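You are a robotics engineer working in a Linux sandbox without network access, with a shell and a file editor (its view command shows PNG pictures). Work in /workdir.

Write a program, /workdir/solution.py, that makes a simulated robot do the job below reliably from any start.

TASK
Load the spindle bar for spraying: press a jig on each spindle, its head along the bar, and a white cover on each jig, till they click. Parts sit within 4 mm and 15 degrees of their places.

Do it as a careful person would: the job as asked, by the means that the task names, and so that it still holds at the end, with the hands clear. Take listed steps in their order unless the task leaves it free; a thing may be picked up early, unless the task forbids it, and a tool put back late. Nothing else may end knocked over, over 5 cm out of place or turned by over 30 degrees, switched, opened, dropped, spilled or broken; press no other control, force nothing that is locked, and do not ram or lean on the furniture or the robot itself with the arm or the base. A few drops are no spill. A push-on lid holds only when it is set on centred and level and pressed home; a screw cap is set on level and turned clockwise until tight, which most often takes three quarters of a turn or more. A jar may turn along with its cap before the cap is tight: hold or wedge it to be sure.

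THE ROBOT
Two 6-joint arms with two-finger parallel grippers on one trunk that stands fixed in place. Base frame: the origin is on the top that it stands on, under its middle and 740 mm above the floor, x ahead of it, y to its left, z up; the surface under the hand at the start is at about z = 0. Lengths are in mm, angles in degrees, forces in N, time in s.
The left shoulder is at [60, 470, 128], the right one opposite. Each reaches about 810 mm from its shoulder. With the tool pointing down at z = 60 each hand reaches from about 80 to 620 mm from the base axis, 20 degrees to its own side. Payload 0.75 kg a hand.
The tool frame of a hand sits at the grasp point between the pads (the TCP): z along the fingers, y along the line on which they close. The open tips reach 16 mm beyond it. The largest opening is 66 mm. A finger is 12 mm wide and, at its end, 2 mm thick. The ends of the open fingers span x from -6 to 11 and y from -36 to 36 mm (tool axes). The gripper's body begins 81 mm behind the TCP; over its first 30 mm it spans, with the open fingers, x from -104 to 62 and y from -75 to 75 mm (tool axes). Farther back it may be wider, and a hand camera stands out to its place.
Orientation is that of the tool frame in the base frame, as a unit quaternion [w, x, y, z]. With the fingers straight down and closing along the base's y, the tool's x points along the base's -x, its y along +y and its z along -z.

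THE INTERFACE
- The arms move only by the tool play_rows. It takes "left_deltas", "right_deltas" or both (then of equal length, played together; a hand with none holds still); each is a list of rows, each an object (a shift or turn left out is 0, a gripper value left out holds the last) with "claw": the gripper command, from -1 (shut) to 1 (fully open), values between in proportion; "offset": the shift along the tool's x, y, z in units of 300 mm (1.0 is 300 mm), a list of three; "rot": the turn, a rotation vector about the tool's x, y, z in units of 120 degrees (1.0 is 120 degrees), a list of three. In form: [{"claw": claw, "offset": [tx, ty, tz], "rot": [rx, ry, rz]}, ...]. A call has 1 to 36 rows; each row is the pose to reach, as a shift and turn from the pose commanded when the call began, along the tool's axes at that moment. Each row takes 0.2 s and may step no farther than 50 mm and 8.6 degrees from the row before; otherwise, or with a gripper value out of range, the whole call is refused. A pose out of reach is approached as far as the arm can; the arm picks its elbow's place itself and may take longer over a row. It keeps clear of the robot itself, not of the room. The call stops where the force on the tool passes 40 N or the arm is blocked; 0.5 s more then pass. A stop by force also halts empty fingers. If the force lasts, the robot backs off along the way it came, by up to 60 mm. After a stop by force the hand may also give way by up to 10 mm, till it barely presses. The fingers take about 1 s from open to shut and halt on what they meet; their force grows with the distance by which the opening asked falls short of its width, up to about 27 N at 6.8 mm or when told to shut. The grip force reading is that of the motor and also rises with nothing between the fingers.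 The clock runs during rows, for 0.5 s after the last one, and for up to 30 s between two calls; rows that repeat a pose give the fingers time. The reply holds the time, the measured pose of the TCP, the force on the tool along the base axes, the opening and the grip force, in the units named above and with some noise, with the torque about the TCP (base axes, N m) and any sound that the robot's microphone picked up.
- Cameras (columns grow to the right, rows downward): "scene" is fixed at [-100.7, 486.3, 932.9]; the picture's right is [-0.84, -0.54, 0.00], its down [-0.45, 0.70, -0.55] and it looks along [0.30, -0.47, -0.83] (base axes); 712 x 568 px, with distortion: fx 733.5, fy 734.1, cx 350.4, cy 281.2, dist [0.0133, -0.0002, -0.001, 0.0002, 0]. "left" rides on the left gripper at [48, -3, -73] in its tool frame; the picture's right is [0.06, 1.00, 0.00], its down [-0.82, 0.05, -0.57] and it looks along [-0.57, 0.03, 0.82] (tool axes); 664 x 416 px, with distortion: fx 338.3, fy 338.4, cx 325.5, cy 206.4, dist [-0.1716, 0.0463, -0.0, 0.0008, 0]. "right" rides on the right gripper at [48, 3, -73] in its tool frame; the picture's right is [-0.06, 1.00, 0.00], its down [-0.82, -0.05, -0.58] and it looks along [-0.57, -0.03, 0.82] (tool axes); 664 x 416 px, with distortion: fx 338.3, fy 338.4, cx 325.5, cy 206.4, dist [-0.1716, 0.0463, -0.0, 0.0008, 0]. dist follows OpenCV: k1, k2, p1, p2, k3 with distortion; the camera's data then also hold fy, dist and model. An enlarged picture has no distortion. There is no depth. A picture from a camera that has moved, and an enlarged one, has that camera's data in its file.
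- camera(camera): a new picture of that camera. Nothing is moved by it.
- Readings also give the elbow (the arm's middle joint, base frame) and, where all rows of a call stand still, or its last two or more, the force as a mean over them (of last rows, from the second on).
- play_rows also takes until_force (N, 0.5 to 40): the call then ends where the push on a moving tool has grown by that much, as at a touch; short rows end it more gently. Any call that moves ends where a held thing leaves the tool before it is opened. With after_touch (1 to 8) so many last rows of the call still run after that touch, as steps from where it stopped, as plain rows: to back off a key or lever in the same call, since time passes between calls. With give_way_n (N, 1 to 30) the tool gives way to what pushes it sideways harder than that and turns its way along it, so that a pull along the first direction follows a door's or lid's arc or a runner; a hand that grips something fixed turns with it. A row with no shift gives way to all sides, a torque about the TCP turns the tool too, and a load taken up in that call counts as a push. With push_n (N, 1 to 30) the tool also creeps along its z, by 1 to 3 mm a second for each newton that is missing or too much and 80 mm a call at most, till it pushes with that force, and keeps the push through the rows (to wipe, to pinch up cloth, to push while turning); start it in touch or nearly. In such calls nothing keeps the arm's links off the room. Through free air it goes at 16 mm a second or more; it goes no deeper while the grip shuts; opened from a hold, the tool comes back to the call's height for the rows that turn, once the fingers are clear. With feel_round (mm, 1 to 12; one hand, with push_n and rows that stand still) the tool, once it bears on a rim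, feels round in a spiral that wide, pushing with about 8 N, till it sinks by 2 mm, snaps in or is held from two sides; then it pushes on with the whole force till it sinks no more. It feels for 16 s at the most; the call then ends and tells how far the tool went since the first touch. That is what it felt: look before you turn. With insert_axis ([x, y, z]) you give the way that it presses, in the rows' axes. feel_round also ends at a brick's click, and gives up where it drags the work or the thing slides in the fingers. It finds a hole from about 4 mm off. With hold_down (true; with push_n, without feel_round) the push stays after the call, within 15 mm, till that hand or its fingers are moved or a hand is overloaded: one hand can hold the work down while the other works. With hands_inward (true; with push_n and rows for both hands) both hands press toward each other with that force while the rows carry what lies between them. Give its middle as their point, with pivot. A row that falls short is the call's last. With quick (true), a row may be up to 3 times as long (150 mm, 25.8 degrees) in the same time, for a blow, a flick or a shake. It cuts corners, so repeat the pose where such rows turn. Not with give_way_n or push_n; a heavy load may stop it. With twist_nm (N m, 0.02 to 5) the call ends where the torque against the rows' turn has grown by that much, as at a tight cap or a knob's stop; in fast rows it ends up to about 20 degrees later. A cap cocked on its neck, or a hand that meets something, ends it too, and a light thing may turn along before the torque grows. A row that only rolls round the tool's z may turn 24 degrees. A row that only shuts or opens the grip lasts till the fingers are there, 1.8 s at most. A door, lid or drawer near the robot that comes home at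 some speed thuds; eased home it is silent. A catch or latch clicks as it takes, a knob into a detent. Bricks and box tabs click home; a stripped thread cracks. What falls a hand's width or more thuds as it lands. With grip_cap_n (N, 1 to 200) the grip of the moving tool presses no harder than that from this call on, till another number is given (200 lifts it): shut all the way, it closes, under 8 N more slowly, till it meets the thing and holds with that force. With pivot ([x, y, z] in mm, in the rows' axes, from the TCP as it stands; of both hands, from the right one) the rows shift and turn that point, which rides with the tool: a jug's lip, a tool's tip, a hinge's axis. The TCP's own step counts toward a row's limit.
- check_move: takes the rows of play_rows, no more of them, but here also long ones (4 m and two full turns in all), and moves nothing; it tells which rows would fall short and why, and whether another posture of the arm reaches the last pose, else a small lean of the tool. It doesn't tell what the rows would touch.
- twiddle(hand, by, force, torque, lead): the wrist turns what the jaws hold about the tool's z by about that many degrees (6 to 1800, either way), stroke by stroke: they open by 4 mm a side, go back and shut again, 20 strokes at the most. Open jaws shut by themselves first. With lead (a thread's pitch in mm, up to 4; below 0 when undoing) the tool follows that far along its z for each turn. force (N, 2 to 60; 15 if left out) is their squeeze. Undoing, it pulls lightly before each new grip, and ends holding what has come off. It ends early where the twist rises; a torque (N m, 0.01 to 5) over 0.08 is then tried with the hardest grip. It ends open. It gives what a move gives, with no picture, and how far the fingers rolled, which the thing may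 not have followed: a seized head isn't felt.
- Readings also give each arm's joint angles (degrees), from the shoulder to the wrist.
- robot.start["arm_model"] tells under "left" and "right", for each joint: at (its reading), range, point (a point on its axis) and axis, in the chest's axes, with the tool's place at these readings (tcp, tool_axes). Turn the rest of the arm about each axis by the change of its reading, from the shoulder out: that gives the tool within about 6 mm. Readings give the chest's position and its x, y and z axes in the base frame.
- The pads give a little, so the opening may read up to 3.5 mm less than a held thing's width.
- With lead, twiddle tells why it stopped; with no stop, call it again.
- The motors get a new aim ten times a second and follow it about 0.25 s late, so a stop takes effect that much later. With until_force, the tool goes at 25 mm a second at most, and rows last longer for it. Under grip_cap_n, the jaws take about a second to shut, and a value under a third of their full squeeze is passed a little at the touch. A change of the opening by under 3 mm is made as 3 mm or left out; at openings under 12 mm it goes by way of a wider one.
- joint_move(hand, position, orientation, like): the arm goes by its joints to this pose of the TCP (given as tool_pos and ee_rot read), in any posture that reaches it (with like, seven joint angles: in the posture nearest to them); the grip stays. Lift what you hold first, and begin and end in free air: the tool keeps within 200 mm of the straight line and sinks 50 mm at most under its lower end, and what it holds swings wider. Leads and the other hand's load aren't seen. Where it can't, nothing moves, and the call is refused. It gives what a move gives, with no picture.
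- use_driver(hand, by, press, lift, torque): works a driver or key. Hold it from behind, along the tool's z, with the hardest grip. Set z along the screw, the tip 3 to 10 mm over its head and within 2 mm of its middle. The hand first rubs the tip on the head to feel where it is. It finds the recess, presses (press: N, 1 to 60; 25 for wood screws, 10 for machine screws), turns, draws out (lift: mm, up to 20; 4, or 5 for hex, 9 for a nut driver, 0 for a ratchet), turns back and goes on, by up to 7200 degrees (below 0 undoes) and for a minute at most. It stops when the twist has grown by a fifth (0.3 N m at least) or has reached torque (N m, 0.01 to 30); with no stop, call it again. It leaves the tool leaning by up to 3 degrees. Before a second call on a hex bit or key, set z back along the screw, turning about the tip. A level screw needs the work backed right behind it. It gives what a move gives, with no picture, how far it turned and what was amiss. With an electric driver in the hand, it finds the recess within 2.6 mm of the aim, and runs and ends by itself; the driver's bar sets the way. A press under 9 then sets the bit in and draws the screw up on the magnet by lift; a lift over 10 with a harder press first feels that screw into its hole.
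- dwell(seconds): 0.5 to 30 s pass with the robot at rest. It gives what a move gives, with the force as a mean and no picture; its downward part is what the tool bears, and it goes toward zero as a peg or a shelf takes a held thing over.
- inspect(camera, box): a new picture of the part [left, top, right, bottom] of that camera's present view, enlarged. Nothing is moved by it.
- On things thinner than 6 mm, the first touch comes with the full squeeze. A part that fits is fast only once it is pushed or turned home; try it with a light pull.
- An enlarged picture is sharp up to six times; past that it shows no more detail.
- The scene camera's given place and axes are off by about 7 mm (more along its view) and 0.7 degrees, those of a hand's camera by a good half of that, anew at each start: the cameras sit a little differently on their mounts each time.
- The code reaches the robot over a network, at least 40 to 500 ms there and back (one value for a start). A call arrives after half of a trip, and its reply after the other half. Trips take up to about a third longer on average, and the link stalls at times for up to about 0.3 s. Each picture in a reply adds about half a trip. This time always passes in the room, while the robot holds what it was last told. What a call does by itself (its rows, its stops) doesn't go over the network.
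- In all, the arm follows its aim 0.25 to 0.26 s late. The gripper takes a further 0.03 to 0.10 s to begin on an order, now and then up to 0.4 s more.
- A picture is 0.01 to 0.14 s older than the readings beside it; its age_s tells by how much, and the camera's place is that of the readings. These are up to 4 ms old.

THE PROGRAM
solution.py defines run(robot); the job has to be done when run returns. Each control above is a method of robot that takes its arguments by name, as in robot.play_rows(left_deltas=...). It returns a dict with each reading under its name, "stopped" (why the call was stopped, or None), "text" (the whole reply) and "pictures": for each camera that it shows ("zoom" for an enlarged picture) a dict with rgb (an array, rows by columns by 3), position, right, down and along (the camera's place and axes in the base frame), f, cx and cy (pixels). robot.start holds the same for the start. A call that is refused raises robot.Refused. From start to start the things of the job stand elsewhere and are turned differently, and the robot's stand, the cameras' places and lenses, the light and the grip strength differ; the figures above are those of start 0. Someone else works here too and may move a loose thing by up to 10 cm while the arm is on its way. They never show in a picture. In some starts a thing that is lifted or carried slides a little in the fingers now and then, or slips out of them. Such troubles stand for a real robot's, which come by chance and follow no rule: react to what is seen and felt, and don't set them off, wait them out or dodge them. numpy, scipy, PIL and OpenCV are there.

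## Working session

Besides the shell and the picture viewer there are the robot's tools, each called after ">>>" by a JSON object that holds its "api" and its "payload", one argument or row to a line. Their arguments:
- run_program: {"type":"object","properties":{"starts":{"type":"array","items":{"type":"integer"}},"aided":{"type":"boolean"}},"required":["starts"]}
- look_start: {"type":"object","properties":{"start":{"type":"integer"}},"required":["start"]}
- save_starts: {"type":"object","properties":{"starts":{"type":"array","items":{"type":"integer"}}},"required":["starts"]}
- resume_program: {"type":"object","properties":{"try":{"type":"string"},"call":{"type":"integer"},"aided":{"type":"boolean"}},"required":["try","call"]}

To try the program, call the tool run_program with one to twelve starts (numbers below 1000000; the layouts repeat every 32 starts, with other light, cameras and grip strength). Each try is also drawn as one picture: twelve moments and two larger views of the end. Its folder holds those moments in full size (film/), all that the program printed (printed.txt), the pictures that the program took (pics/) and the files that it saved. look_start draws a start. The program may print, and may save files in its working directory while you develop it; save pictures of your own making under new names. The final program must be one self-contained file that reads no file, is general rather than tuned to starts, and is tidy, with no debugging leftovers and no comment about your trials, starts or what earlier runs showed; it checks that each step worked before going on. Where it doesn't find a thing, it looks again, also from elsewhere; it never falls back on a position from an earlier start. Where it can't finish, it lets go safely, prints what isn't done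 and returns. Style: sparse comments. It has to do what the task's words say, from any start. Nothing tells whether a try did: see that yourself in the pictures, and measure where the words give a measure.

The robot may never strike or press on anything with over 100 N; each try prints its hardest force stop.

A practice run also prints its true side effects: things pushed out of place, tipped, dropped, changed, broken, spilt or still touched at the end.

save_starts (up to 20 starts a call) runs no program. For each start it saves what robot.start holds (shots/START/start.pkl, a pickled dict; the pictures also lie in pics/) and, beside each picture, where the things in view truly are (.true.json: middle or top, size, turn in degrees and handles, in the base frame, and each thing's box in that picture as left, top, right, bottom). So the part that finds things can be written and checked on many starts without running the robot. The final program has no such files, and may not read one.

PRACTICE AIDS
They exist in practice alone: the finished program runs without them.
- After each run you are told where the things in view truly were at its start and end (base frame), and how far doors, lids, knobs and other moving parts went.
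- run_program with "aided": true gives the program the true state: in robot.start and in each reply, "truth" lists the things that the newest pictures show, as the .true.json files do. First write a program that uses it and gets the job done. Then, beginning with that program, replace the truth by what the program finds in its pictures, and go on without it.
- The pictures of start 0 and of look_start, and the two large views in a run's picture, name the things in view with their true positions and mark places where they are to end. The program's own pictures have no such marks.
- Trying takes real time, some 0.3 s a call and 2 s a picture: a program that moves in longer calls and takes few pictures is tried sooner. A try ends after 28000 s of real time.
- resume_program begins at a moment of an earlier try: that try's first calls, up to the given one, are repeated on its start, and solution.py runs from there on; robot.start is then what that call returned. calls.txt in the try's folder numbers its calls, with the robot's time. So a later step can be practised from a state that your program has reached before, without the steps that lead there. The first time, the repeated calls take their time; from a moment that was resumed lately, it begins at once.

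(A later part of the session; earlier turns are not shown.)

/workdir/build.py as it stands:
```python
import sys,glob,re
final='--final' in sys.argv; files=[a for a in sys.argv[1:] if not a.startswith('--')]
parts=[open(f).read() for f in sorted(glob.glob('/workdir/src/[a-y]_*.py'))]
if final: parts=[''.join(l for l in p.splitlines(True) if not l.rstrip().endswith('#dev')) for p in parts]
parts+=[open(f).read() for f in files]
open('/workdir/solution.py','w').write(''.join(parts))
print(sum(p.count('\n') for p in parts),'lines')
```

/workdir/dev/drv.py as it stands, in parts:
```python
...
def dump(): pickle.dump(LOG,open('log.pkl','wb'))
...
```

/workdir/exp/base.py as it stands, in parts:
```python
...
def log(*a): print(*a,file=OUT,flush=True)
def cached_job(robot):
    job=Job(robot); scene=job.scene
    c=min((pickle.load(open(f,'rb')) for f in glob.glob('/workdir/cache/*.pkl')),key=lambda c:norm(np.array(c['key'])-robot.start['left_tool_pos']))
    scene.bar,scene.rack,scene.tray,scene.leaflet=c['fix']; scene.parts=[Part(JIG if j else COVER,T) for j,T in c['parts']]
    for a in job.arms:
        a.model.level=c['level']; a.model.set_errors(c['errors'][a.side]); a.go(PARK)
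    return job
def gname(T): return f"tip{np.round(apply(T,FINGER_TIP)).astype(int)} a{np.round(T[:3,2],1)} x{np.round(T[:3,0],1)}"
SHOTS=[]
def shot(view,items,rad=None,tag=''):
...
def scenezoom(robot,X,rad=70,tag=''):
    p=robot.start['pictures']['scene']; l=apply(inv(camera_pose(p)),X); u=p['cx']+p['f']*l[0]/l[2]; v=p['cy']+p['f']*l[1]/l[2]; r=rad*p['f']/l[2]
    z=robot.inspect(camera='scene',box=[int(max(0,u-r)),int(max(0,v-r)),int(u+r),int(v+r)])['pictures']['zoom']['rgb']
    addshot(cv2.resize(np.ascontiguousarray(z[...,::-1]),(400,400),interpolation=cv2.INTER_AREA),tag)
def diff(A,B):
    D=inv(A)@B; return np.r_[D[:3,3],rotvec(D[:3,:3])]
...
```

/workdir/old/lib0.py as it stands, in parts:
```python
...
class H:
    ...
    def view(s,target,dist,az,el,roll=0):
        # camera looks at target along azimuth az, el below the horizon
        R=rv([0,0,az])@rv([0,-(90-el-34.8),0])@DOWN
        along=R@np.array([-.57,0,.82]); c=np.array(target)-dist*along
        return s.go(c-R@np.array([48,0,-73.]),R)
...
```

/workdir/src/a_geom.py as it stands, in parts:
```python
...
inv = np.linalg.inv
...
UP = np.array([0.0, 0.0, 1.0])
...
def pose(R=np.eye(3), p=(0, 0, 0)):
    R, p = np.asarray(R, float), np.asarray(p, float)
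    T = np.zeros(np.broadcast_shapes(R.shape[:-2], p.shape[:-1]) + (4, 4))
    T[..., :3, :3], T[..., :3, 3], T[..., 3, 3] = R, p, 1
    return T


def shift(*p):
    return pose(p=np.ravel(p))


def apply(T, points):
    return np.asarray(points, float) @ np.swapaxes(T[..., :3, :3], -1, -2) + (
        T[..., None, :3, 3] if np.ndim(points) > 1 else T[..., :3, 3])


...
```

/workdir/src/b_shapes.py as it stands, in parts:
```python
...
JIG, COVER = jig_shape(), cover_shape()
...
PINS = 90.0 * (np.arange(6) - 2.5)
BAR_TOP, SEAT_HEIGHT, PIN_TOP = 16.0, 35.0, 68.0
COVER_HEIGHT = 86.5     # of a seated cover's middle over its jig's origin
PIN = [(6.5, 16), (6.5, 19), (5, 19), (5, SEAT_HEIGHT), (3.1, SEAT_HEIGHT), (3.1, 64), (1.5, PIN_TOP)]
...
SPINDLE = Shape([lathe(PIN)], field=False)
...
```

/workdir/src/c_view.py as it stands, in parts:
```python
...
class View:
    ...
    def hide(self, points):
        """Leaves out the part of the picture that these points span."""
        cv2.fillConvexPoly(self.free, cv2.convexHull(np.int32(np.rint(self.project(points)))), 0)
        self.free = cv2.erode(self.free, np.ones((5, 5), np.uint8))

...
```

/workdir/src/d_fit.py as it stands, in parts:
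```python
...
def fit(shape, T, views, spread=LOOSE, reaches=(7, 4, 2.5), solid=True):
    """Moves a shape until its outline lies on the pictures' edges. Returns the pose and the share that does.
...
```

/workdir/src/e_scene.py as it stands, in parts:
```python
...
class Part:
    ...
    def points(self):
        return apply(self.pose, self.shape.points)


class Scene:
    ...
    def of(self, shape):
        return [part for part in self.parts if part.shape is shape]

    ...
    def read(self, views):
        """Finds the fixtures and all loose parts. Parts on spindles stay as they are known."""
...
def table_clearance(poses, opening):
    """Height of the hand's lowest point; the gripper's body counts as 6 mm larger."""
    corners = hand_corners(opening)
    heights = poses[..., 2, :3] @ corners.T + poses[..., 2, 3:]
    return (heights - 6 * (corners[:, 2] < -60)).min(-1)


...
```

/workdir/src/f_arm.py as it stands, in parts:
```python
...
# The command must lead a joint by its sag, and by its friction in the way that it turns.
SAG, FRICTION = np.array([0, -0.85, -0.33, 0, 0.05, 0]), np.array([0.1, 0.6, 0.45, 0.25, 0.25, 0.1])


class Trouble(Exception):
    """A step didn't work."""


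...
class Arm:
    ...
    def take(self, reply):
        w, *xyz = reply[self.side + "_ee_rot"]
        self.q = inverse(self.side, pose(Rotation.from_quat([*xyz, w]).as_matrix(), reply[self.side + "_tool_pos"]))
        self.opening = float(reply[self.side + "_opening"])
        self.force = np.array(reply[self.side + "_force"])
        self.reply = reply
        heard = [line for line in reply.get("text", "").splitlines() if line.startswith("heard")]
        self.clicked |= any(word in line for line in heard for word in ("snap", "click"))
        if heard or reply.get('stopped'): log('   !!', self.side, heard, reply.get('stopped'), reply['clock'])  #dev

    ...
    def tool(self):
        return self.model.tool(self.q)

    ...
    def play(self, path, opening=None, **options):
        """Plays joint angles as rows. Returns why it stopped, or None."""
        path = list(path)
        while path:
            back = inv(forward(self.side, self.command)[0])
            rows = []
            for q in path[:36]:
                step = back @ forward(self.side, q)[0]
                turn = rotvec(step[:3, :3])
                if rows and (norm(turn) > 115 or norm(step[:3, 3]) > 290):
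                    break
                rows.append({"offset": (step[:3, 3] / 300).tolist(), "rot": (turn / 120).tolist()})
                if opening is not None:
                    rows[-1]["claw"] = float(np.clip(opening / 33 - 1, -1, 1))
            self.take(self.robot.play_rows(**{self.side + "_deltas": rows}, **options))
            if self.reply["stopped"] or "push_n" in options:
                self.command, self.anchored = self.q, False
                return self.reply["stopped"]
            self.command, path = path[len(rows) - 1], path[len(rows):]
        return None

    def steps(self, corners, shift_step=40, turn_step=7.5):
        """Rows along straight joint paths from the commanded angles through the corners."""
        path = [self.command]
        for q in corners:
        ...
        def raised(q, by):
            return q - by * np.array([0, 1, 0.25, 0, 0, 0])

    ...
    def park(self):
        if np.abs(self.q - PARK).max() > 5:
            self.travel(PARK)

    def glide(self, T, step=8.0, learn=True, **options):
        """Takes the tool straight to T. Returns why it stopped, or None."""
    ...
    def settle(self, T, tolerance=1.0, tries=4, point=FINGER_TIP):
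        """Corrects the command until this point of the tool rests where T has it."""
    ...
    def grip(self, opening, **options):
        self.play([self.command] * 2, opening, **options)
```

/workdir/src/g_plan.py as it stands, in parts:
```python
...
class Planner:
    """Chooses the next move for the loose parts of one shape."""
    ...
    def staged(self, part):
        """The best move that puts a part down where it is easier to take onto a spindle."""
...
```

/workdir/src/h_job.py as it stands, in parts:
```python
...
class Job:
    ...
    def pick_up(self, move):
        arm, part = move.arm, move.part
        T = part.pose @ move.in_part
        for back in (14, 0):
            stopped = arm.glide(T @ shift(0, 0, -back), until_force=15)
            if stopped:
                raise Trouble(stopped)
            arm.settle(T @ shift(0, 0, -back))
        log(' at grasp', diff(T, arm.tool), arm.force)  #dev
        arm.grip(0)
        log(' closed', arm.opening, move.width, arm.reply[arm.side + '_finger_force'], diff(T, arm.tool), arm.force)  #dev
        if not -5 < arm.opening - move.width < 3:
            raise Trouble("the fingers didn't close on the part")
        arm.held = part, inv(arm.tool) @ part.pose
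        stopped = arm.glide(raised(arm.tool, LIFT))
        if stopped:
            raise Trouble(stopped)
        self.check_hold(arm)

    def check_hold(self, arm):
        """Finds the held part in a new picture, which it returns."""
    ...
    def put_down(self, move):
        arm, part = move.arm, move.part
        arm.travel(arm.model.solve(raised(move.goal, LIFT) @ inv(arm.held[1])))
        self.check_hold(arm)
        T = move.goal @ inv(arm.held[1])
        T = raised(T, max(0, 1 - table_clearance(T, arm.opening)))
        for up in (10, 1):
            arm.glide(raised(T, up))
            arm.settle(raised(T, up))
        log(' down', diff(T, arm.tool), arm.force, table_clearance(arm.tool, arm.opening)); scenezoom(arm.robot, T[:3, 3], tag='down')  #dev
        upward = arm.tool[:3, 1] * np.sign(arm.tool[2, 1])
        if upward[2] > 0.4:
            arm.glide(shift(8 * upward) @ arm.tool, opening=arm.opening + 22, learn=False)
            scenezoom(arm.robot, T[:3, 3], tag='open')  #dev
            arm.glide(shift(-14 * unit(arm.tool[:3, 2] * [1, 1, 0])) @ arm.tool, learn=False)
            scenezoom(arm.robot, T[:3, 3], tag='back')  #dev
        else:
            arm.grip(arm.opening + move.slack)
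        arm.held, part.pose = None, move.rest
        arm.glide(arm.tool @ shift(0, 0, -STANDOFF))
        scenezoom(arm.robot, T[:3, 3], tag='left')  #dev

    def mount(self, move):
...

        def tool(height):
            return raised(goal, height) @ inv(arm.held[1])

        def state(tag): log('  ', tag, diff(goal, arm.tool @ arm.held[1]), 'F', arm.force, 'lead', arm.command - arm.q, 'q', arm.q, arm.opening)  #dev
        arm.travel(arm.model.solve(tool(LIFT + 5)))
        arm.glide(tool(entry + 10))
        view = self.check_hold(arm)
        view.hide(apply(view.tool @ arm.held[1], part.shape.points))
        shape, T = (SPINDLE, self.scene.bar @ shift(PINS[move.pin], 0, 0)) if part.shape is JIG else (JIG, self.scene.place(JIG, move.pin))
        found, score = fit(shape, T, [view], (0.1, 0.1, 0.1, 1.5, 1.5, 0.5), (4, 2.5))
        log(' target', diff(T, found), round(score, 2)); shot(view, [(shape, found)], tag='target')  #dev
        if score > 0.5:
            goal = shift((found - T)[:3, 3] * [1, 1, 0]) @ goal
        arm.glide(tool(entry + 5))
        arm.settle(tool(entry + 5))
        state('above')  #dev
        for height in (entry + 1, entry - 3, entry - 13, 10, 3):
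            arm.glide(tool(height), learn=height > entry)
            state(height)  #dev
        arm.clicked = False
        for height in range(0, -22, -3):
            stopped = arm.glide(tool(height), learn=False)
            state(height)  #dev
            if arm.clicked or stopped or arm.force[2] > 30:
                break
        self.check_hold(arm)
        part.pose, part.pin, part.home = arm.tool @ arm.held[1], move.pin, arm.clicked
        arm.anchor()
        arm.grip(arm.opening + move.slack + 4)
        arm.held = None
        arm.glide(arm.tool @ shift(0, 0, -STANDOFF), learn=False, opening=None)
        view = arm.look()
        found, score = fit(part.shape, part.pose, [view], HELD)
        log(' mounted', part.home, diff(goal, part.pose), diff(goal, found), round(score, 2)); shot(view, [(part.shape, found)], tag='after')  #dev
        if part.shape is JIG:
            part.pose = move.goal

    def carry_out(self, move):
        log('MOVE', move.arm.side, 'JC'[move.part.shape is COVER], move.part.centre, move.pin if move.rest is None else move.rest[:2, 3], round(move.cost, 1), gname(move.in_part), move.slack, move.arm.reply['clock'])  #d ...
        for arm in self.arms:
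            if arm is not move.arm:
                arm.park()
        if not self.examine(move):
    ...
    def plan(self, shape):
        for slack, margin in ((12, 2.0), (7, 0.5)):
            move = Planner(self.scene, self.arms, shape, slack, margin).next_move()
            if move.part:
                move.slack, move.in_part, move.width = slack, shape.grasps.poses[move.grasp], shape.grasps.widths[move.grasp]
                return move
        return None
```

View /workdir/runs/014_start0/shots1.jpg

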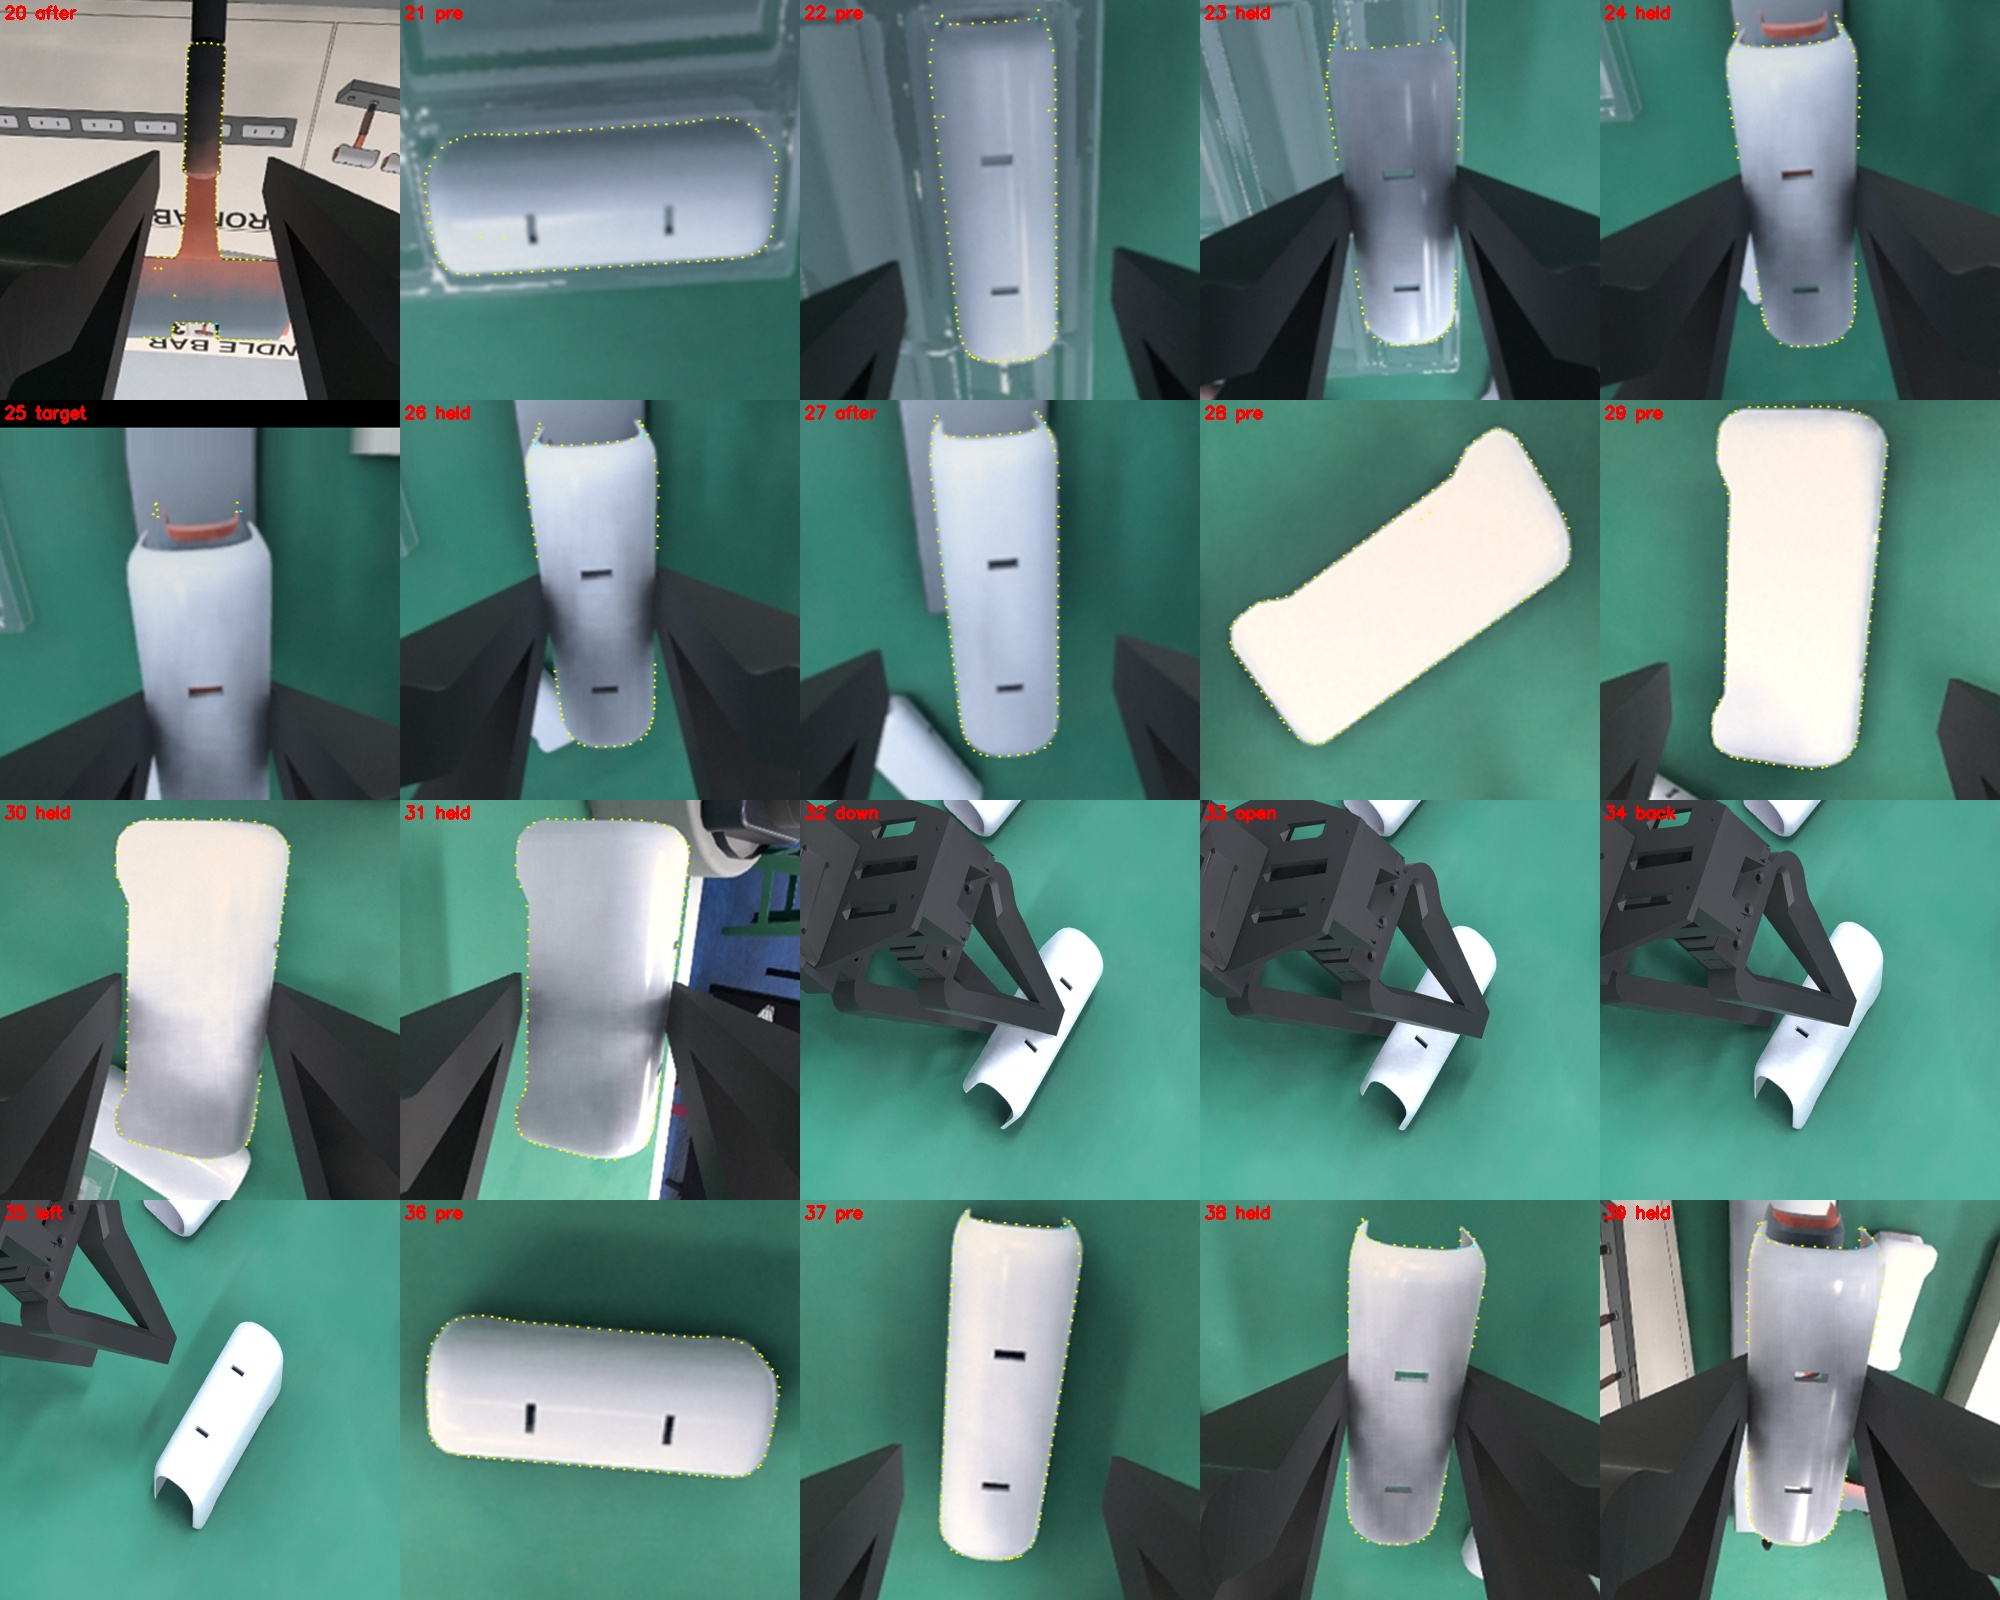

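View /workdir/runs/014_start0/shots2.jpg

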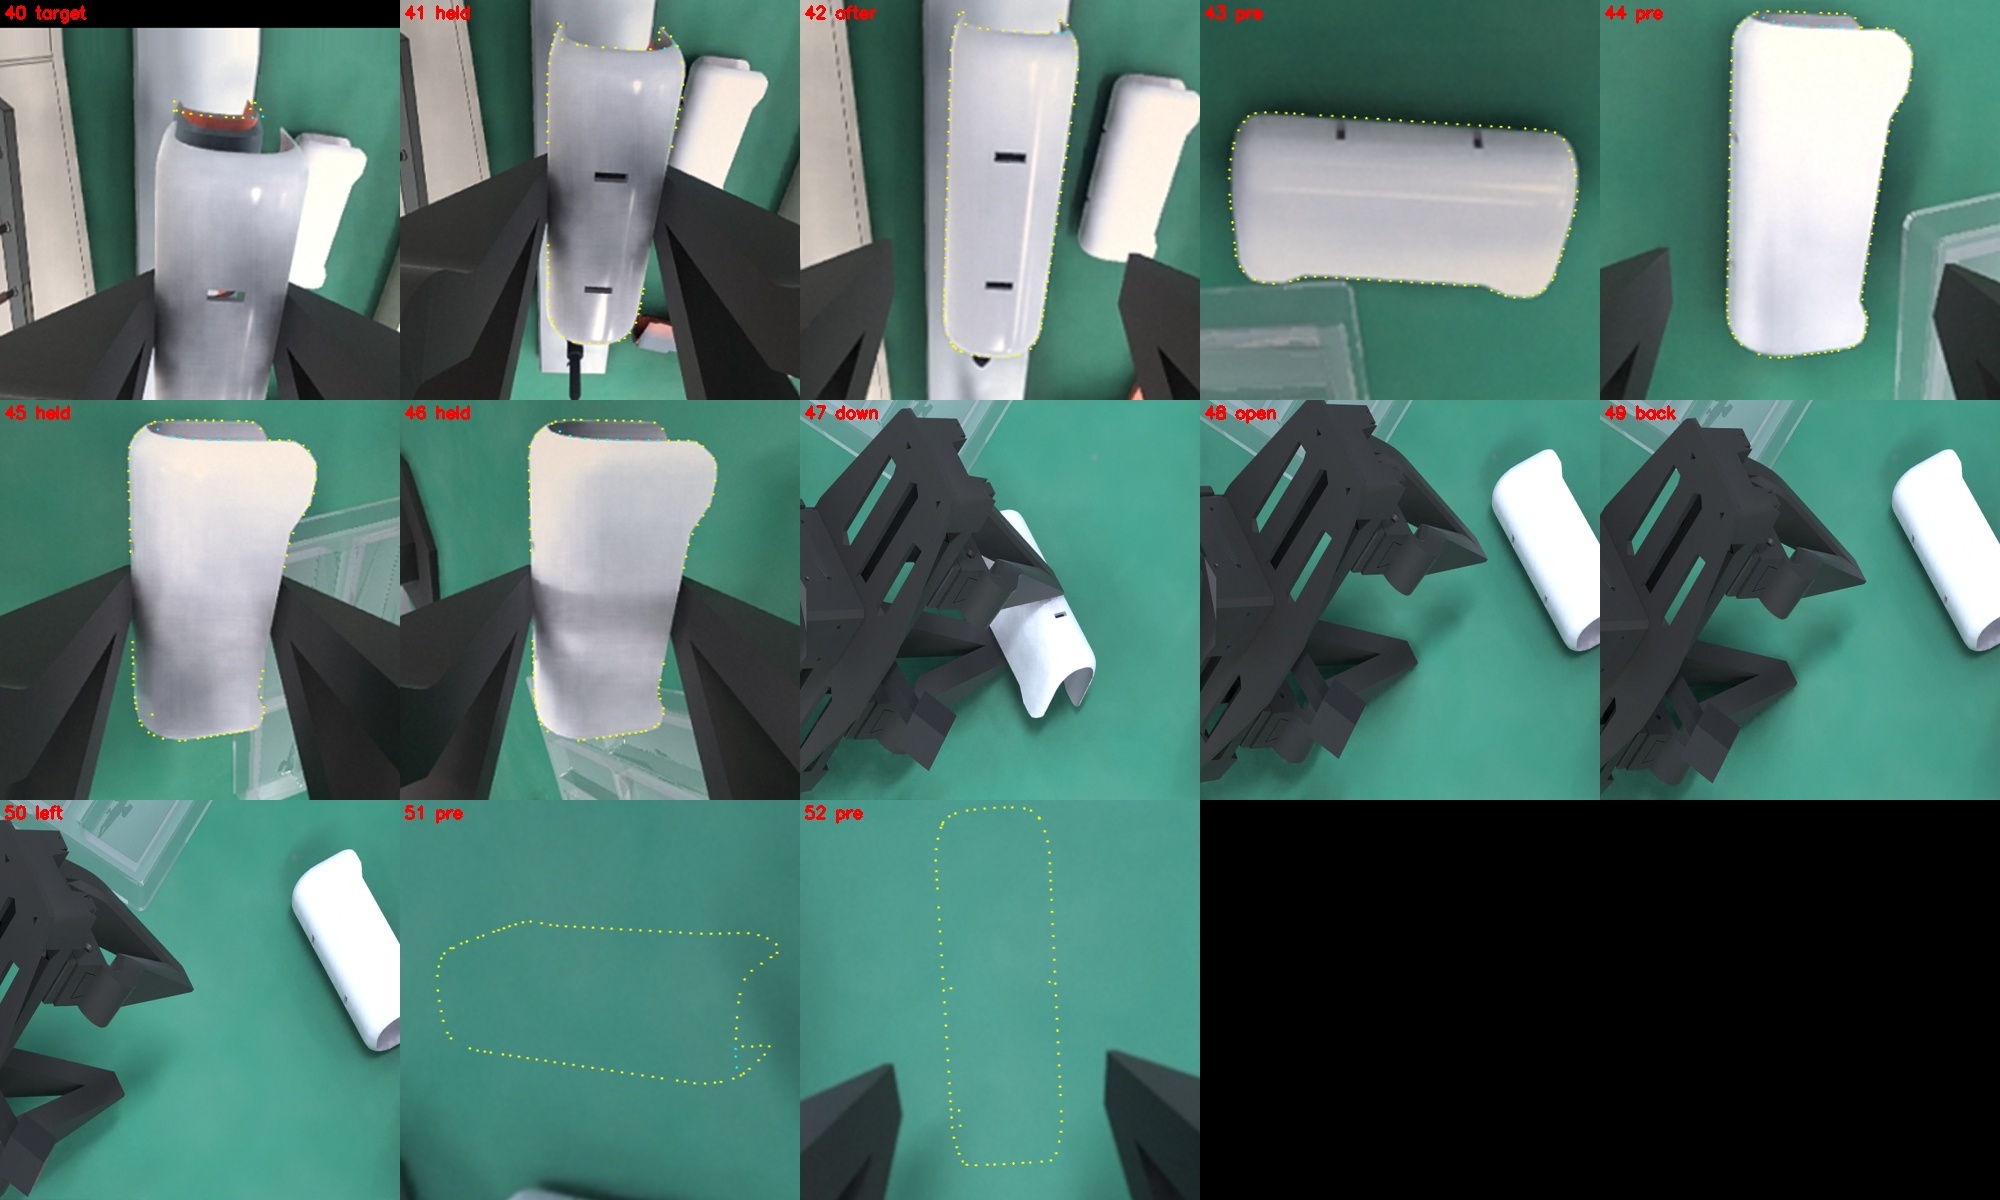

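```bash
cd /workdir && python - <<'E'
p='/workdir/src/b_shapes.py'; s=open(p).read()
s=s.replace("= 16.0, 35.0, 68.0","= 16.0, 36.0, 68.0").replace("COVER_HEIGHT = 86.5","COVER_HEIGHT = 88.0")
open(p,'w').write(s)
p='/workdir/src/f_arm.py'; s=open(p).read()
s=s.replace("        if heard or reply.get","        if 'clock' in reply and hasattr(self, 'command'): DATA.append((self.side, self.q, self.command, self.force, reply[self.side + '_moment'], self.anchored, self.sag.copy()))  #dev\n        if heard or reply.get")
s=s.replace('''            self.take(self.robot.play_rows(**{self.side + "_deltas": rows}, **options))
            if self.reply["stopped"] or "push_n" in options:
                self.command, self.anchored = self.q, False
                return self.reply["stopped"]
            self.command, path = path[len(rows) - 1], path[len(rows):]
''','''            self.command, path = path[len(rows) - 1], path[len(rows):]
            self.take(self.robot.play_rows(**{self.side + "_deltas": rows}, **options))
            if self.reply["stopped"] or "push_n" in options:
                self.command, self.anchored = self.q, False
                return self.reply["stopped"]
''')
s=s.replace('''class Trouble''','''GIVE = np.array([0.25, 0.25, 0.25, 0.8, 0.8, 0.8])     # degrees for each N m


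class Trouble''',1).replace("0.25, 0.1])\n\n\nGIVE","0.25, 0.1])\nGIVE")
s+='''
    def lead_for(self, force, point):
        """By how much the command must lead the joints to exert this force at a point."""
        local = apply(inv(self.tool), point)
        levers = (apply(self.model.tool(self.q + 0.01 * np.eye(6)), local) - point) / np.radians(0.01) / 1000
        return GIVE * (levers @ force)
'''
open(p,'w').write(s)
p='/workdir/src/h_job.py'; s=open(p).read()
a=s.index("        for up in (10, 1):"); b=s.index("        arm.held, part.pose = None, move.rest")
s=s[:a]+'''        for up in (10, 0):
            arm.glide(raised(T, up))
            arm.settle(raised(T, up), tries=2)
        log(' down', diff(T, arm.tool), arm.force, table_clearance(arm.tool, arm.opening), (arm.tool @ arm.held[1])[2]); scenezoom(arm.robot, T[:3, 3], tag='down')  #dev
        if abs(T[2, 1]) > 0.4:
            width = arm.opening
            for wider in (7, 16, 26):
                arm.grip(width + wider)
                log('  wider', wider, arm.opening, table_clearance(arm.tool, arm.opening), arm.force); scenezoom(arm.robot, T[:3, 3], tag=f'open{wider}')  #dev
                arm.glide(raised(T, max(0, 0.5 - table_clearance(T, width + wider))), learn=False)
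        else:
            arm.grip(arm.opening + move.slack)
'''+s[b:]
a=s.index("        view.hide("); b=s.index("        arm.glide(tool(entry + 5))")
s=s[:a]+'''        if part.shape is JIG:
            view.hide(apply(view.tool @ arm.held[1], JIG.points[JIG.points[:, 2] < 40]))
            T = self.scene.bar @ shift(PINS[move.pin], 0, 0)
            found, score = fit(SPINDLE, T, [view], (0.1, 0.1, 0.1, 1.5, 1.5, 0.5), (4, 2.5))
            log(' target', diff(T, found), round(score, 2)); shot(view, [(SPINDLE, found)], tag='target')  #dev
            if score > 0.5:
                goal = shift((found - T)[:3, 3] * [1, 1, 0]) @ goal
'''+s[b:]
a=s.index("        for height in range(0, -22, -3):"); b=s.index("        self.check_hold(arm)\n        part.pose, part.pin")
s=s[:a]+'''        arm.glide(tool(0), learn=False)
        command, point = arm.command, (arm.tool @ arm.held[1])[:3, 3]
        for force in range(4, 34, 4):
            if arm.clicked:
                break
            stopped = arm.play([command + arm.lead_for(-force * UP, point)] * 3)
            state(f'F{force}')  #dev
            if stopped or arm.force[2] > 30:
                break
'''+s[b:]
s=s.replace("'F', arm.force, 'lead', arm.command - arm.q, 'q', arm.q, arm.opening)","'F', arm.force, 'M', np.array(arm.reply[arm.side + '_moment']) * 10, 'lead', arm.command - arm.q)")
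open(p,'w').write(s)
p='/workdir/exp/base.py'; s=open(p).read()
s=s.replace("SHOTS=[]","SHOTS=[]; DATA=[]")
open(p,'w').write(s)
E
cat > exp/e2.py <<'E'
def attempt(job,m):
    try: job.carry_out(m)
    except Trouble as e:
        log('TROUBLE',e); m.arm.grip(40); m.arm.held=None; m.arm.glide(m.arm.tool@shift(0,0,-45)); job.scene.parts.remove(m.part)
def run(robot):
    job=cached_job(robot); scene=job.scene
    for part in scene.of(COVER):
        if abs(part.pose[2,1])<.8: continue
        m=Planner(scene,job.arms,COVER,12,2).staged(part)
        if m.part is None: log('none',part.centre); continue
        m.slack,m.in_part,m.width=12,COVER.grasps.poses[m.grasp],COVER.grasps.widths[m.grasp]
        attempt(job,m)
    for k in range(3):
        attempt(job,job.plan(JIG))
    for a in job.arms: a.park()
    pickle.dump(DATA,open('data.pkl','wb'))
E
python build.py exp/base.py exp/e2.py
```

```text
1431 lines
```

>>> {"api": "run_program", "payload": {
  "starts": [8]
}}

```text
start 8: the program ran to its end; ended at 457 s after 336 calls; force stops 0; side effects: none; picture: runs/015_start8/film.png
truly, at the start (base frame, mm): clean jig middle [245.0, 361.0, 8.0], turned 160.0 degrees; clean jig middle [168.0, 199.0, 8.0], turned 8.0 degrees; clean jig middle [357.0, 212.0, 9.0], turned -2.0 degrees; clean jig middle [381.0, 44.0, 8.0], turned -12.0 degrees; clean jig middle [402.0, 285.0, 50.0], turned -149.0 degrees; clean jig middle [382.0, 148.0, 18.0], turned 127.0 degrees; bare cover middle [114.0, 95.0, 12.0], turned -171.0 degrees; bare cover middle [477.0, -297.0, 12.0], turned -145.0 degrees; bare cover middle [243.0, 0.0, 12.0], turned -7.0 degrees; bare cover middle [107.0, -12.0, 12.0], turned -160.0 degrees; bare cover middle [131.0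, -211.0, 12.0], turned -74.0 degrees; bare cover middle [215.0, 66.0, 12.0], turned 11.0 degrees; supply blister tray middle [285.0, -120.0, 8.0], turned -90.0 degrees; leaflet middle [582.0, 85.0, 133.0], turned -97.0 degrees
truly, at the end (base frame, mm): clean jig middle [245.0, 361.0, 8.0], turned 160.0 degrees; clean jig middle [435.0, -175.0, 86.0], turned 90.0 degrees; clean jig middle [357.0, 211.0, 8.0], turned -3.0 degrees; clean jig middle [381.0, 44.0, 8.0], turned -12.0 degrees; clean jig middle [435.0, 95.0, 86.0], turned -89.0 degrees; clean jig middle [435.0, 185.0, 86.0], turned 91.0 degrees; bare cover middle [198.0, 80.0, 16.0], turned 60.0 degrees; bare cover middle [362.0, -361.0, 16.0], turned -149.0 degrees; bare cover middle [159.0, 0.0, 16.0], turned -59.0 degrees; bare cover middle [121.0, -79.0, 16.0], turned 90.0 degrees; bare cover middle [123.0, -199.0, 16.0], turned 60.0 degrees; bare cover middle [359.0, -277.0, 13.0], turned -123.0 degrees
```

```bash
cd /workdir; cut -c1-200 runs/015_start8/log.txt
```

```text
MOVE right C [215.3  67.5  12.7] [ 360. -280.] 8.9 tip[-1 -1  1] a[ 0.5  0.8 -0.3] x[ 0.9 -0.5  0.2] 12 7.8
 examine [-0.2 -0.   0.8 -0.8  0.3  0.5] 0.89
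 at grasp [-0.7 -2.5  2.8  0.3  0.1  0.5] [1.9 3.2 0.9]
 closed 28.9 32.5 31.2 [-1.2 -3.1  4.1  0.4  0.   0.2] [-0.2 -1.4  0.8]
 in hand [ 0.5 -0.3  3.2 -8.5 -0.6  3.2] 0.65 28.9
 in hand [ 0.2 -0.1 -0.2 -5.5  0.3  0.2] 0.75 28.9
 down [ 0.5  0.1  0.1 -0.3  0.2  0. ] [0.3 0.  2.5] 1.3802340043552803 [-0.  -0.4  0.9 45.5]
  wider 7 35.8 -0.7302007129916674 [-2.3  0.1  1.1]
  wider 16 44.9 0.5351595127135198 [ 0.7  0.  -1.5]
  wider 26 54.9 0.24511251324558003 [ 3.5  0.  -2.2]
MOVE right C [107.4 -11.5  12.9] [120. -80.] 7.3 tip[0 0 0] a[ 0.3 -0.9 -0.3] x[1.  0.2 0.1] 12 53.1
 examine [-0.1  0.3  0.1  2.3  0.2 -0.3] 0.9
 at grasp [ 0.4  0.7  0.2 -0.1  0.1  0.2] [ 0.2 10.4 -1.1]
 closed 33.5 32.5 30.8 [ 1.5  0.8  0.  -0.3  0.4  0.1] [ 0.4  5.2 -0.3]
 in hand [ 0.7  0.2  2.6  0.  -0.3  0.8] 0.9 33.5
 in hand [-0.1 -0.   0.   0.2 -0.1  0.3] 0.86 33.5
 down [ 0.5  0.4 -0.4  0.   0.1  0.2] [-0.4  0.5  1.1] 3.2514081548155502 [ 0.   0.4  0.9 19.8]
  wider 7 40.6 0.4016093992840766 [0.5 0.5 2.3]
  wider 16 48.4 0.31109567864923804 [ 1.1 -4.   8.3]
  wider 26 58.8 0.3436571861193016 [1.1 1.8 1.6]
MOVE left C [243.5   1.3  12.8] [160.   0.] 11.8 tip[-12   0   0] a[ 0.3 -0.9 -0.3] x[-1.  -0.2 -0.1] 12 2.2
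 examine [-0.  -0.3 -0.1  0.7 -0.1  0.3] 0.93
 at grasp [-0.9  0.2 -0.6  0.1 -0.1 -0. ] [0.  1.1 0. ]
 closed 33.5 32.5 30.9 [-1.1  1.  -0.9 -0.2 -0.3  0. ] [-1.4  5.1 -0.2]
 in hand [ 0.1  0.3 -0.6  1.1 -0.6  0.3] 0.86 33.5
 in hand [-0.1 -0.2 -0.   0.4  0.1  0.1] 0.77 33.5
 down [-0.2 -0.1 -0.8 -0.  -0.2 -0.4] [0.3 0.1 1.9] 5.350481607477835 [-0.   0.4  0.9 19.8]
  wider 7 40.6 2.1709678748192474 [0.6 0.3 2.4]
  wider 16 49.4 0.7990433875331782 [-1.8  3.9  2. ]
  wider 26 58.9 0.9555283546197302 [ 1.4 -5.2  1.7]
MOVE left C [115.1  95.6  12.8] [200.  80.] 6.8 tip[ 0  1 -1] a[ 0.   0.9 -0.3] x[-1.  0. -0.] 12 156.9
 examine [-0.  -0.   0.3 -2.4 -0.1 -0.3] 0.93
 at grasp [-0.1 -0.4 -0.6 -0.1 -0.1 -0.3] [-0.3  3.3  1. ]
 closed 33.5 32.5 31.7 [-0.2 -0.9 -0.7  0.  -0.1 -0.3] [-1.3  2.6  1.6]
 in hand [ 0.2 -0.1  1.5  0.1 -0.2  0.1] 0.86 33.5
 in hand [ 0.   0.1  0.   0.2 -0.1 -0. ] 0.81 33.5
 down [ 0.   0.2 -0.8 -0.1 -0.1  0. ] [-2.4  3.4  7.2] 3.3355587489182597 [ 0.  -0.4  0.9 19.9]
  wider 7 40.0 0.6113084593983587 [-0.2  1.   6.7]
  wider 16 48.4 0.5783073074409977 [-0.8  8.5 11.8]
  wider 26 59.1 0.5079471223463585 [ 1.3 -2.5  2.6]
MOVE right C [ 130.8 -210.3   12.8] [ 120. -200.] 7.0 tip[ 0  1 -1] a[ 0.   0.9 -0.3] x[-1.  0. -0.] 12 112.9
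 examine [-0.3 -0.6  0.3 -2.4  0.2 -0. ] 0.9
 at grasp [-0.8  0.1 -0.5  0.2 -0.  -0.6] [-0.8  1.1  2.8]
 closed 33.5 32.5 31.4 [-0.7 -0.2 -0.   0.3  0.1 -0.3] [-1.   0.2  4.5]
 in hand [ 0.9  0.6  1.  -0.8 -0.1 -0. ] 0.83 33.5
 in hand [-0.  -0.   0.1 -0.3  0.1  0.3] 0.86 33.5
 down [ 0.7  0.2 -0.1 -0.1  0.  -0.1] [-1.5  1.6  3.7] 3.295242015769471 [ 0.  -0.4  0.9 19.4]
  wider 7 40.0 0.4612242814885761 [-0.3  0.4  6.5]
  wider 16 48.2 0.5668169776564227 [1.  1.7 6.1]
  wider 26 56.9 0.5372170242817234 [ 2.6 -8.1 12.2]
MOVE right C [ 476.2 -297.6   12.7] [ 360. -360.] 6.6 tip[ 0  1 -1] a[ 0.   0.9 -0.3] x[-1.  0. -0.] 12 236.1
 examine [-0.6  0.  -0.1 -1.2  0.1  0.1] 0.92
 at grasp [ 0.2  0.1 -0.6 -0.1  0.   0.2] [-3.7 -2.6 -0.1]
 closed 33.5 32.5 31.6 [ 0.2 -1.2 -0.6  0.3  0.3 -0. ] [-5.1 -2.9  0.4]
 in hand [ 0.4  0.5 -0.  -0.8  0.1  0.1] 0.86 33.5
 in hand [ 0.1  0.5 -0.1 -0.1 -0.2 -0.4] 0.71 33.5
 down [ 0.1 -0.5 -0.2  0.1 -0.2 -0.1] [ 5.  -0.7 -1.9] 3.6275424335864628 [ 0.  -0.4  0.9 18.9]
  wider 7 40.6 0.8572329647079115 [ 4.1  0.1 -2.2]
  wider 16 49.7 0.13189701181406832 [-0.3  0.  -3.7]
  wider 26 58.9 -0.12498383767115229 [-3.5  1.4  3.3]
MOVE right J [168.7 200.4   8.6] 0 1.8 tip[ 0 -1 25] a[ 0.  -0.7 -0.7] x[ 0.  -0.7  0.7] 12 281.4
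 examine [ 0.1  0.1  0.8  0.4 -0.1 -0.4] 0.76
 at grasp [-0.4  0.4  0.5 -0.1 -0.2  0. ] [ 0.7  6.4 -1.1]
 closed 10.7 12.0 31.0 [-0.4  0.4  0.4 -0.1 -0.2 -0.1] [1.  6.9 0.4]
 in hand [-0.5  0.7 -1.9  0.9 -0.1 -0. ] 0.81 10.7
 in hand [-0.1 -0.1 -0.2  0.   0.1 -0.2] 0.8 10.7
 target [ 0.4 -0.3  0.  -0.  -0.   0. ] 0.43
   above [ 0.8  1.1 35.4  0.3 -0.1  0.2] F [ 0.3 -2.4 -0.1] M [ 0.3 -0.1  1.1] lead [-0.2 -0.3 -0.1  0.  -0.1 -0.2]
   33.0 [-0.5  0.4 33.1  0.4  0.1 -0.1] F [0.3 1.4 0.8] M [-1.   0.  -1.4] lead [-0.1 -0.2  0.1 -1.2 -0.2  0.9]
   29.0 [ 0.3 -0.5 29.7  0.2 -0.  -0.2] F [-0.5  0.3  2.2] M [-0.6  0.3 -1.3] lead [ 0.  -0.3  0.3 -1.2 -0.4  0.8]
   19.0 [ 1.5 -1.9 26.5 -0.7  0.2  0.5] F [-4.5 -4.5 10.8] M [-2.3  1.2 -1.5] lead [-0.1  0.4  0.4 -0.6 -0.6  1.3]
   10 [ 0.  -2.7 12.1 -0.7 -0.1 -0. ] F [-0.7 -0.2  3.8] M [-0.5 -0.1 -1.4] lead [ 0.  -0.3  0.1  0.4 -0.4 -0.5]
   3 [ 0.2 -2.7 10.8 -1.3 -0.1  0.1] F [-7.7 -5.3 13.7] M [-1.3  0.2 -0.8] lead [-0.1  0.4  0.   0.5 -0.8 -0.2]
   F4 [ 0.2 -2.5 10.  -1.3 -0.2  0.3] F [-8.6 -6.8 19.4] M [-2.4 -4.3 -1.4] lead [-0.1  1.3  0.3  1.  -0.9  0.3]
   F8 [-1.4  0.4 -3.   0.3  0.2 -0.2] F [ 0.6  0.7 12. ] M [ 0.5 -3.6 -1.4] lead [ 0.   0.4  0.6  0.3 -0.6  0.2]
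   F12 [-1.1  0.2 -3.1  0.  -0.1 -0.3] F [ 0.9  0.2 16.2] M [-0.4 -3.1 -0.9] lead [ 0.   0.8  0.7  1.3 -0.7 -0.7]
   !! right ['heard: snap'] None 332.1
   F16 [-1.3  0.6 -4.4  0.4  0.2  0. ] F [-0.1 -0.2 18.7] M [-0.6 -4.9 -0.6] lead [ 0.1  1.3  1.   1.2 -0.6  0.1]
 in hand [ 0.3  1.6  0.6  2.9 -0.3  0. ] 0.79 10.7
 mounted True [-1.   2.2 -3.8  3.3 -0.2  0. ] [-1.2  4.5 -3.   4.3  0.3  0. ] 0.73
MOVE left J [382.5 148.9  17.1] 4 1.6 tip[ 1 -2 25] a[ 0.2 -0.9 -0.5] x[-0.1  0.4 -0.9] 12 201.0
 examine [ 0.2 -0.  -0.5 -0.4 -0.2  0.8] 0.73
 at grasp [-0.3  1.9  1.1 -0.5 -0.3  0. ] [ 1.8 -1.9 -2.7]
 closed 11.3 12.0 31.3 [-0.1  2.5  0.7 -0.6 -0.2 -0. ] [ 0.9 -0.7  0.3]
 in hand [ 3.4  1.5  0.4  0.9 -0.4 -0.8] 0.78 11.3
 in hand [ 0.1 -0.3  0.1  0.   0.2  0.1] 0.88 11.3
 target [ 0.  0.  0.  0. -0.  0.] 0.0
   above [-0.1  0.2 36.4  0.1 -0.1 -0. ] F [ 0.2 -0.6  1.2] M [ 0.7 -1.   0.4] lead [-0.2 -0.4  0.1  0.3 -0.3 -0.2]
   33.0 [ 0.3  0.9 32.9  0.2 -0.1  0.1] F [ 0.2 -0.3  1.5] M [ 0.5 -0.5  1.3] lead [-0.1 -0.3  0.2  0.6 -0.4 -0.5]
   29.0 [ 0.2  1.1 28.2  0.3 -0.2 -0.1] F [0.3 0.1 1.9] M [ 0.1 -0.3  1. ] lead [-0.1 -0.3  0.   0.6 -0.3 -0.6]
   19.0 [-0.7  0.9 18.8  0.3 -0.1 -0.2] F [ 0.4 -0.4  1.3] M [ 0.4 -0.1  1.2] lead [-0.1 -0.2  0.2  0.7 -0.1 -0.7]
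   10 [-0.5  0.7 10.4  0.3 -0.1 -0.2] F [ 0.9 -1.1  2. ] M [ 0.5 -0.7  1.4] lead [-0.2 -0.1  0.1  0.6  0.1 -0.8]
   3 [-0.2  0.7  2.6  0.   0.  -0.1] F [ 1.4 -0.9  1.2] M [-0.6  1.4 -0.2] lead [-0.1 -0.3  0.   0.4  0.1 -0.2]
   F4 [ 0.2  0.1  0.3 -0.2 -0.1 -0.1] F [-2.3  1.7  7.5] M [0.1 0.4 0.2] lead [ 0.   0.1  0.2 -0.3 -0.3 -0.2]
   F8 [ 0.2 -0.3  0.1 -0.4 -0.3 -0.5] F [-0.5 -0.8 11.8] M [ 0.9 -0.4  1.1] lead [ 0.   0.5  0.2 -1.3 -0.6  0.1]
   F12 [ 0.3 -0.3  0.  -0.4 -0.4 -0.4] F [-1.5  1.2 19.1] M [ 0.4 -0.7  0.2] lead [ 0.   0.9  0.5 -1.6 -1.2  0. ]
   !! left ['heard: snap'] None 386.5
   F16 [ 0.3 -0.1 -0.9 -0.2 -0.4 -0.5] F [-0.2  0.  21.4] M [ 1.  -2.6 -0.1] lead [ 0.   1.3  0.7 -2.  -1.4 -0. ]
 in hand [-0.2 -0.   0.1  0.3  0.5  0.2] 0.92 11.2
 mounted True [ 0.1 -0.1 -0.8  0.1  0.1 -0.3] [-0.  -0.6 -0.1 -0.5 -0.2  0.4] 0.87
MOVE left J [403.4 285.6  50.3] 3 2.5 tip[ 0  5 28] a[ 0.   0.7 -0.7] x[-0.  -0.7 -0.7] 12 390.5
 examine [ 0.   0.1 -0.5  0.1  0.   0.1] 0.7
 at grasp [-0.   0.8 -0.3 -0.2  0.   0. ] [ 0.6  0.6 -2.7]
 closed 10.7 12.0 31.0 [-0.5  0.5 -0.5 -0.   0.2  0.3] [ 0.2 -0.1 -0.2]
 in hand [-1.2  0.5  0.2 -0.6 -0.5 -1. ] 0.91 10.7
 in hand [-0.1 -0.3  0.  -0.4  0.2  0.2] 0.91 10.7
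 target [-0.1  0.2  0.  -0.  -0.   0. ] 0.92
   above [ 0.6 -0.1 36.5 -0.  -0.1  0.1] F [-0.1 -0.9  1.7] M [0.  0.2 0.3] lead [ 0.2 -0.5  0.1  0.5 -0.2 -0.1]
   33.0 [-1.4 -0.6 30.3  0.1  0.1  0.2] F [ 0.2 -0.7  2.7] M [1.  0.6 1.2] lead [ 0.2 -0.3 -0.4  0.1 -0.2  0.4]
   29.0 [ 0.6 -0.6 27.9 -0.2  0.2 -0.2] F [-1.6  2.1  0.7] M [0.3 0.4 1.3] lead [ 0.2 -0.4 -0.9  0.3 -0.2  0.1]
   19.0 [ 0.7  0.3 20.7  0.2  0.1 -0.3] F [ 0.9 -0.5  0.6] M [ 1.2 -1.   0.6] lead [ 0.2 -0.1 -0.   0.2 -0.2 -0.3]
   10 [ 0.1 -0.5  8.8 -0.1  0.1 -0.1] F [ 0.  -0.3  1.6] M [0.3 0.5 1.5] lead [ 0.2 -0.3 -0.2  0.3 -0.1  0.1]
   3 [ 0.  -0.2  2.1 -0.1 -0.1 -0.2] F [ 0.6 -1.6  1.5] M [0.6 0.1 1.1] lead [ 0.1 -0.1 -0.4  0.2  0.2  0.1]
   F4 [ 0.6  0.4  1.1  0.  -0.2  0.4] F [-5.7  6.2  6.4] M [-1.5 -0.2 -1. ] lead [ 0.2  0.2 -0.3  0.2 -0.1  0.1]
   F8 [0.6 0.7 0.7 0.3 0.1 0.4] F [-5.9  5.6 12.5] M [-0.9  1.1 -0.4] lead [ 0.3  0.6  0.1 -0.6 -0.4  0.3]
   F12 [0.6 0.7 0.5 0.3 0.1 0.3] F [-4.9  4.5 16.9] M [0.5 0.4 1.3] lead [ 0.3  1.1  0.4 -1.  -0.5  0.3]
   !! left ['heard: snap'] None 447.3
   F16 [ 0.3 -0.  -0.4  0.   0.3  0.2] F [-5.3  4.9 23. ] M [ 0.9 -2.1  0.2] lead [ 0.3  1.6  0.7 -1.1 -0.6 -0.1]
 in hand [-0.3 -0.4 -0.1 -0.5  0.6 -0.2] 0.88 10.7
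 mounted True [-0.  -0.4 -0.4 -0.4  0.8  0. ] [ 0.4 -1.5  0.5 -3.  -0.1  0.5] 0.86
```

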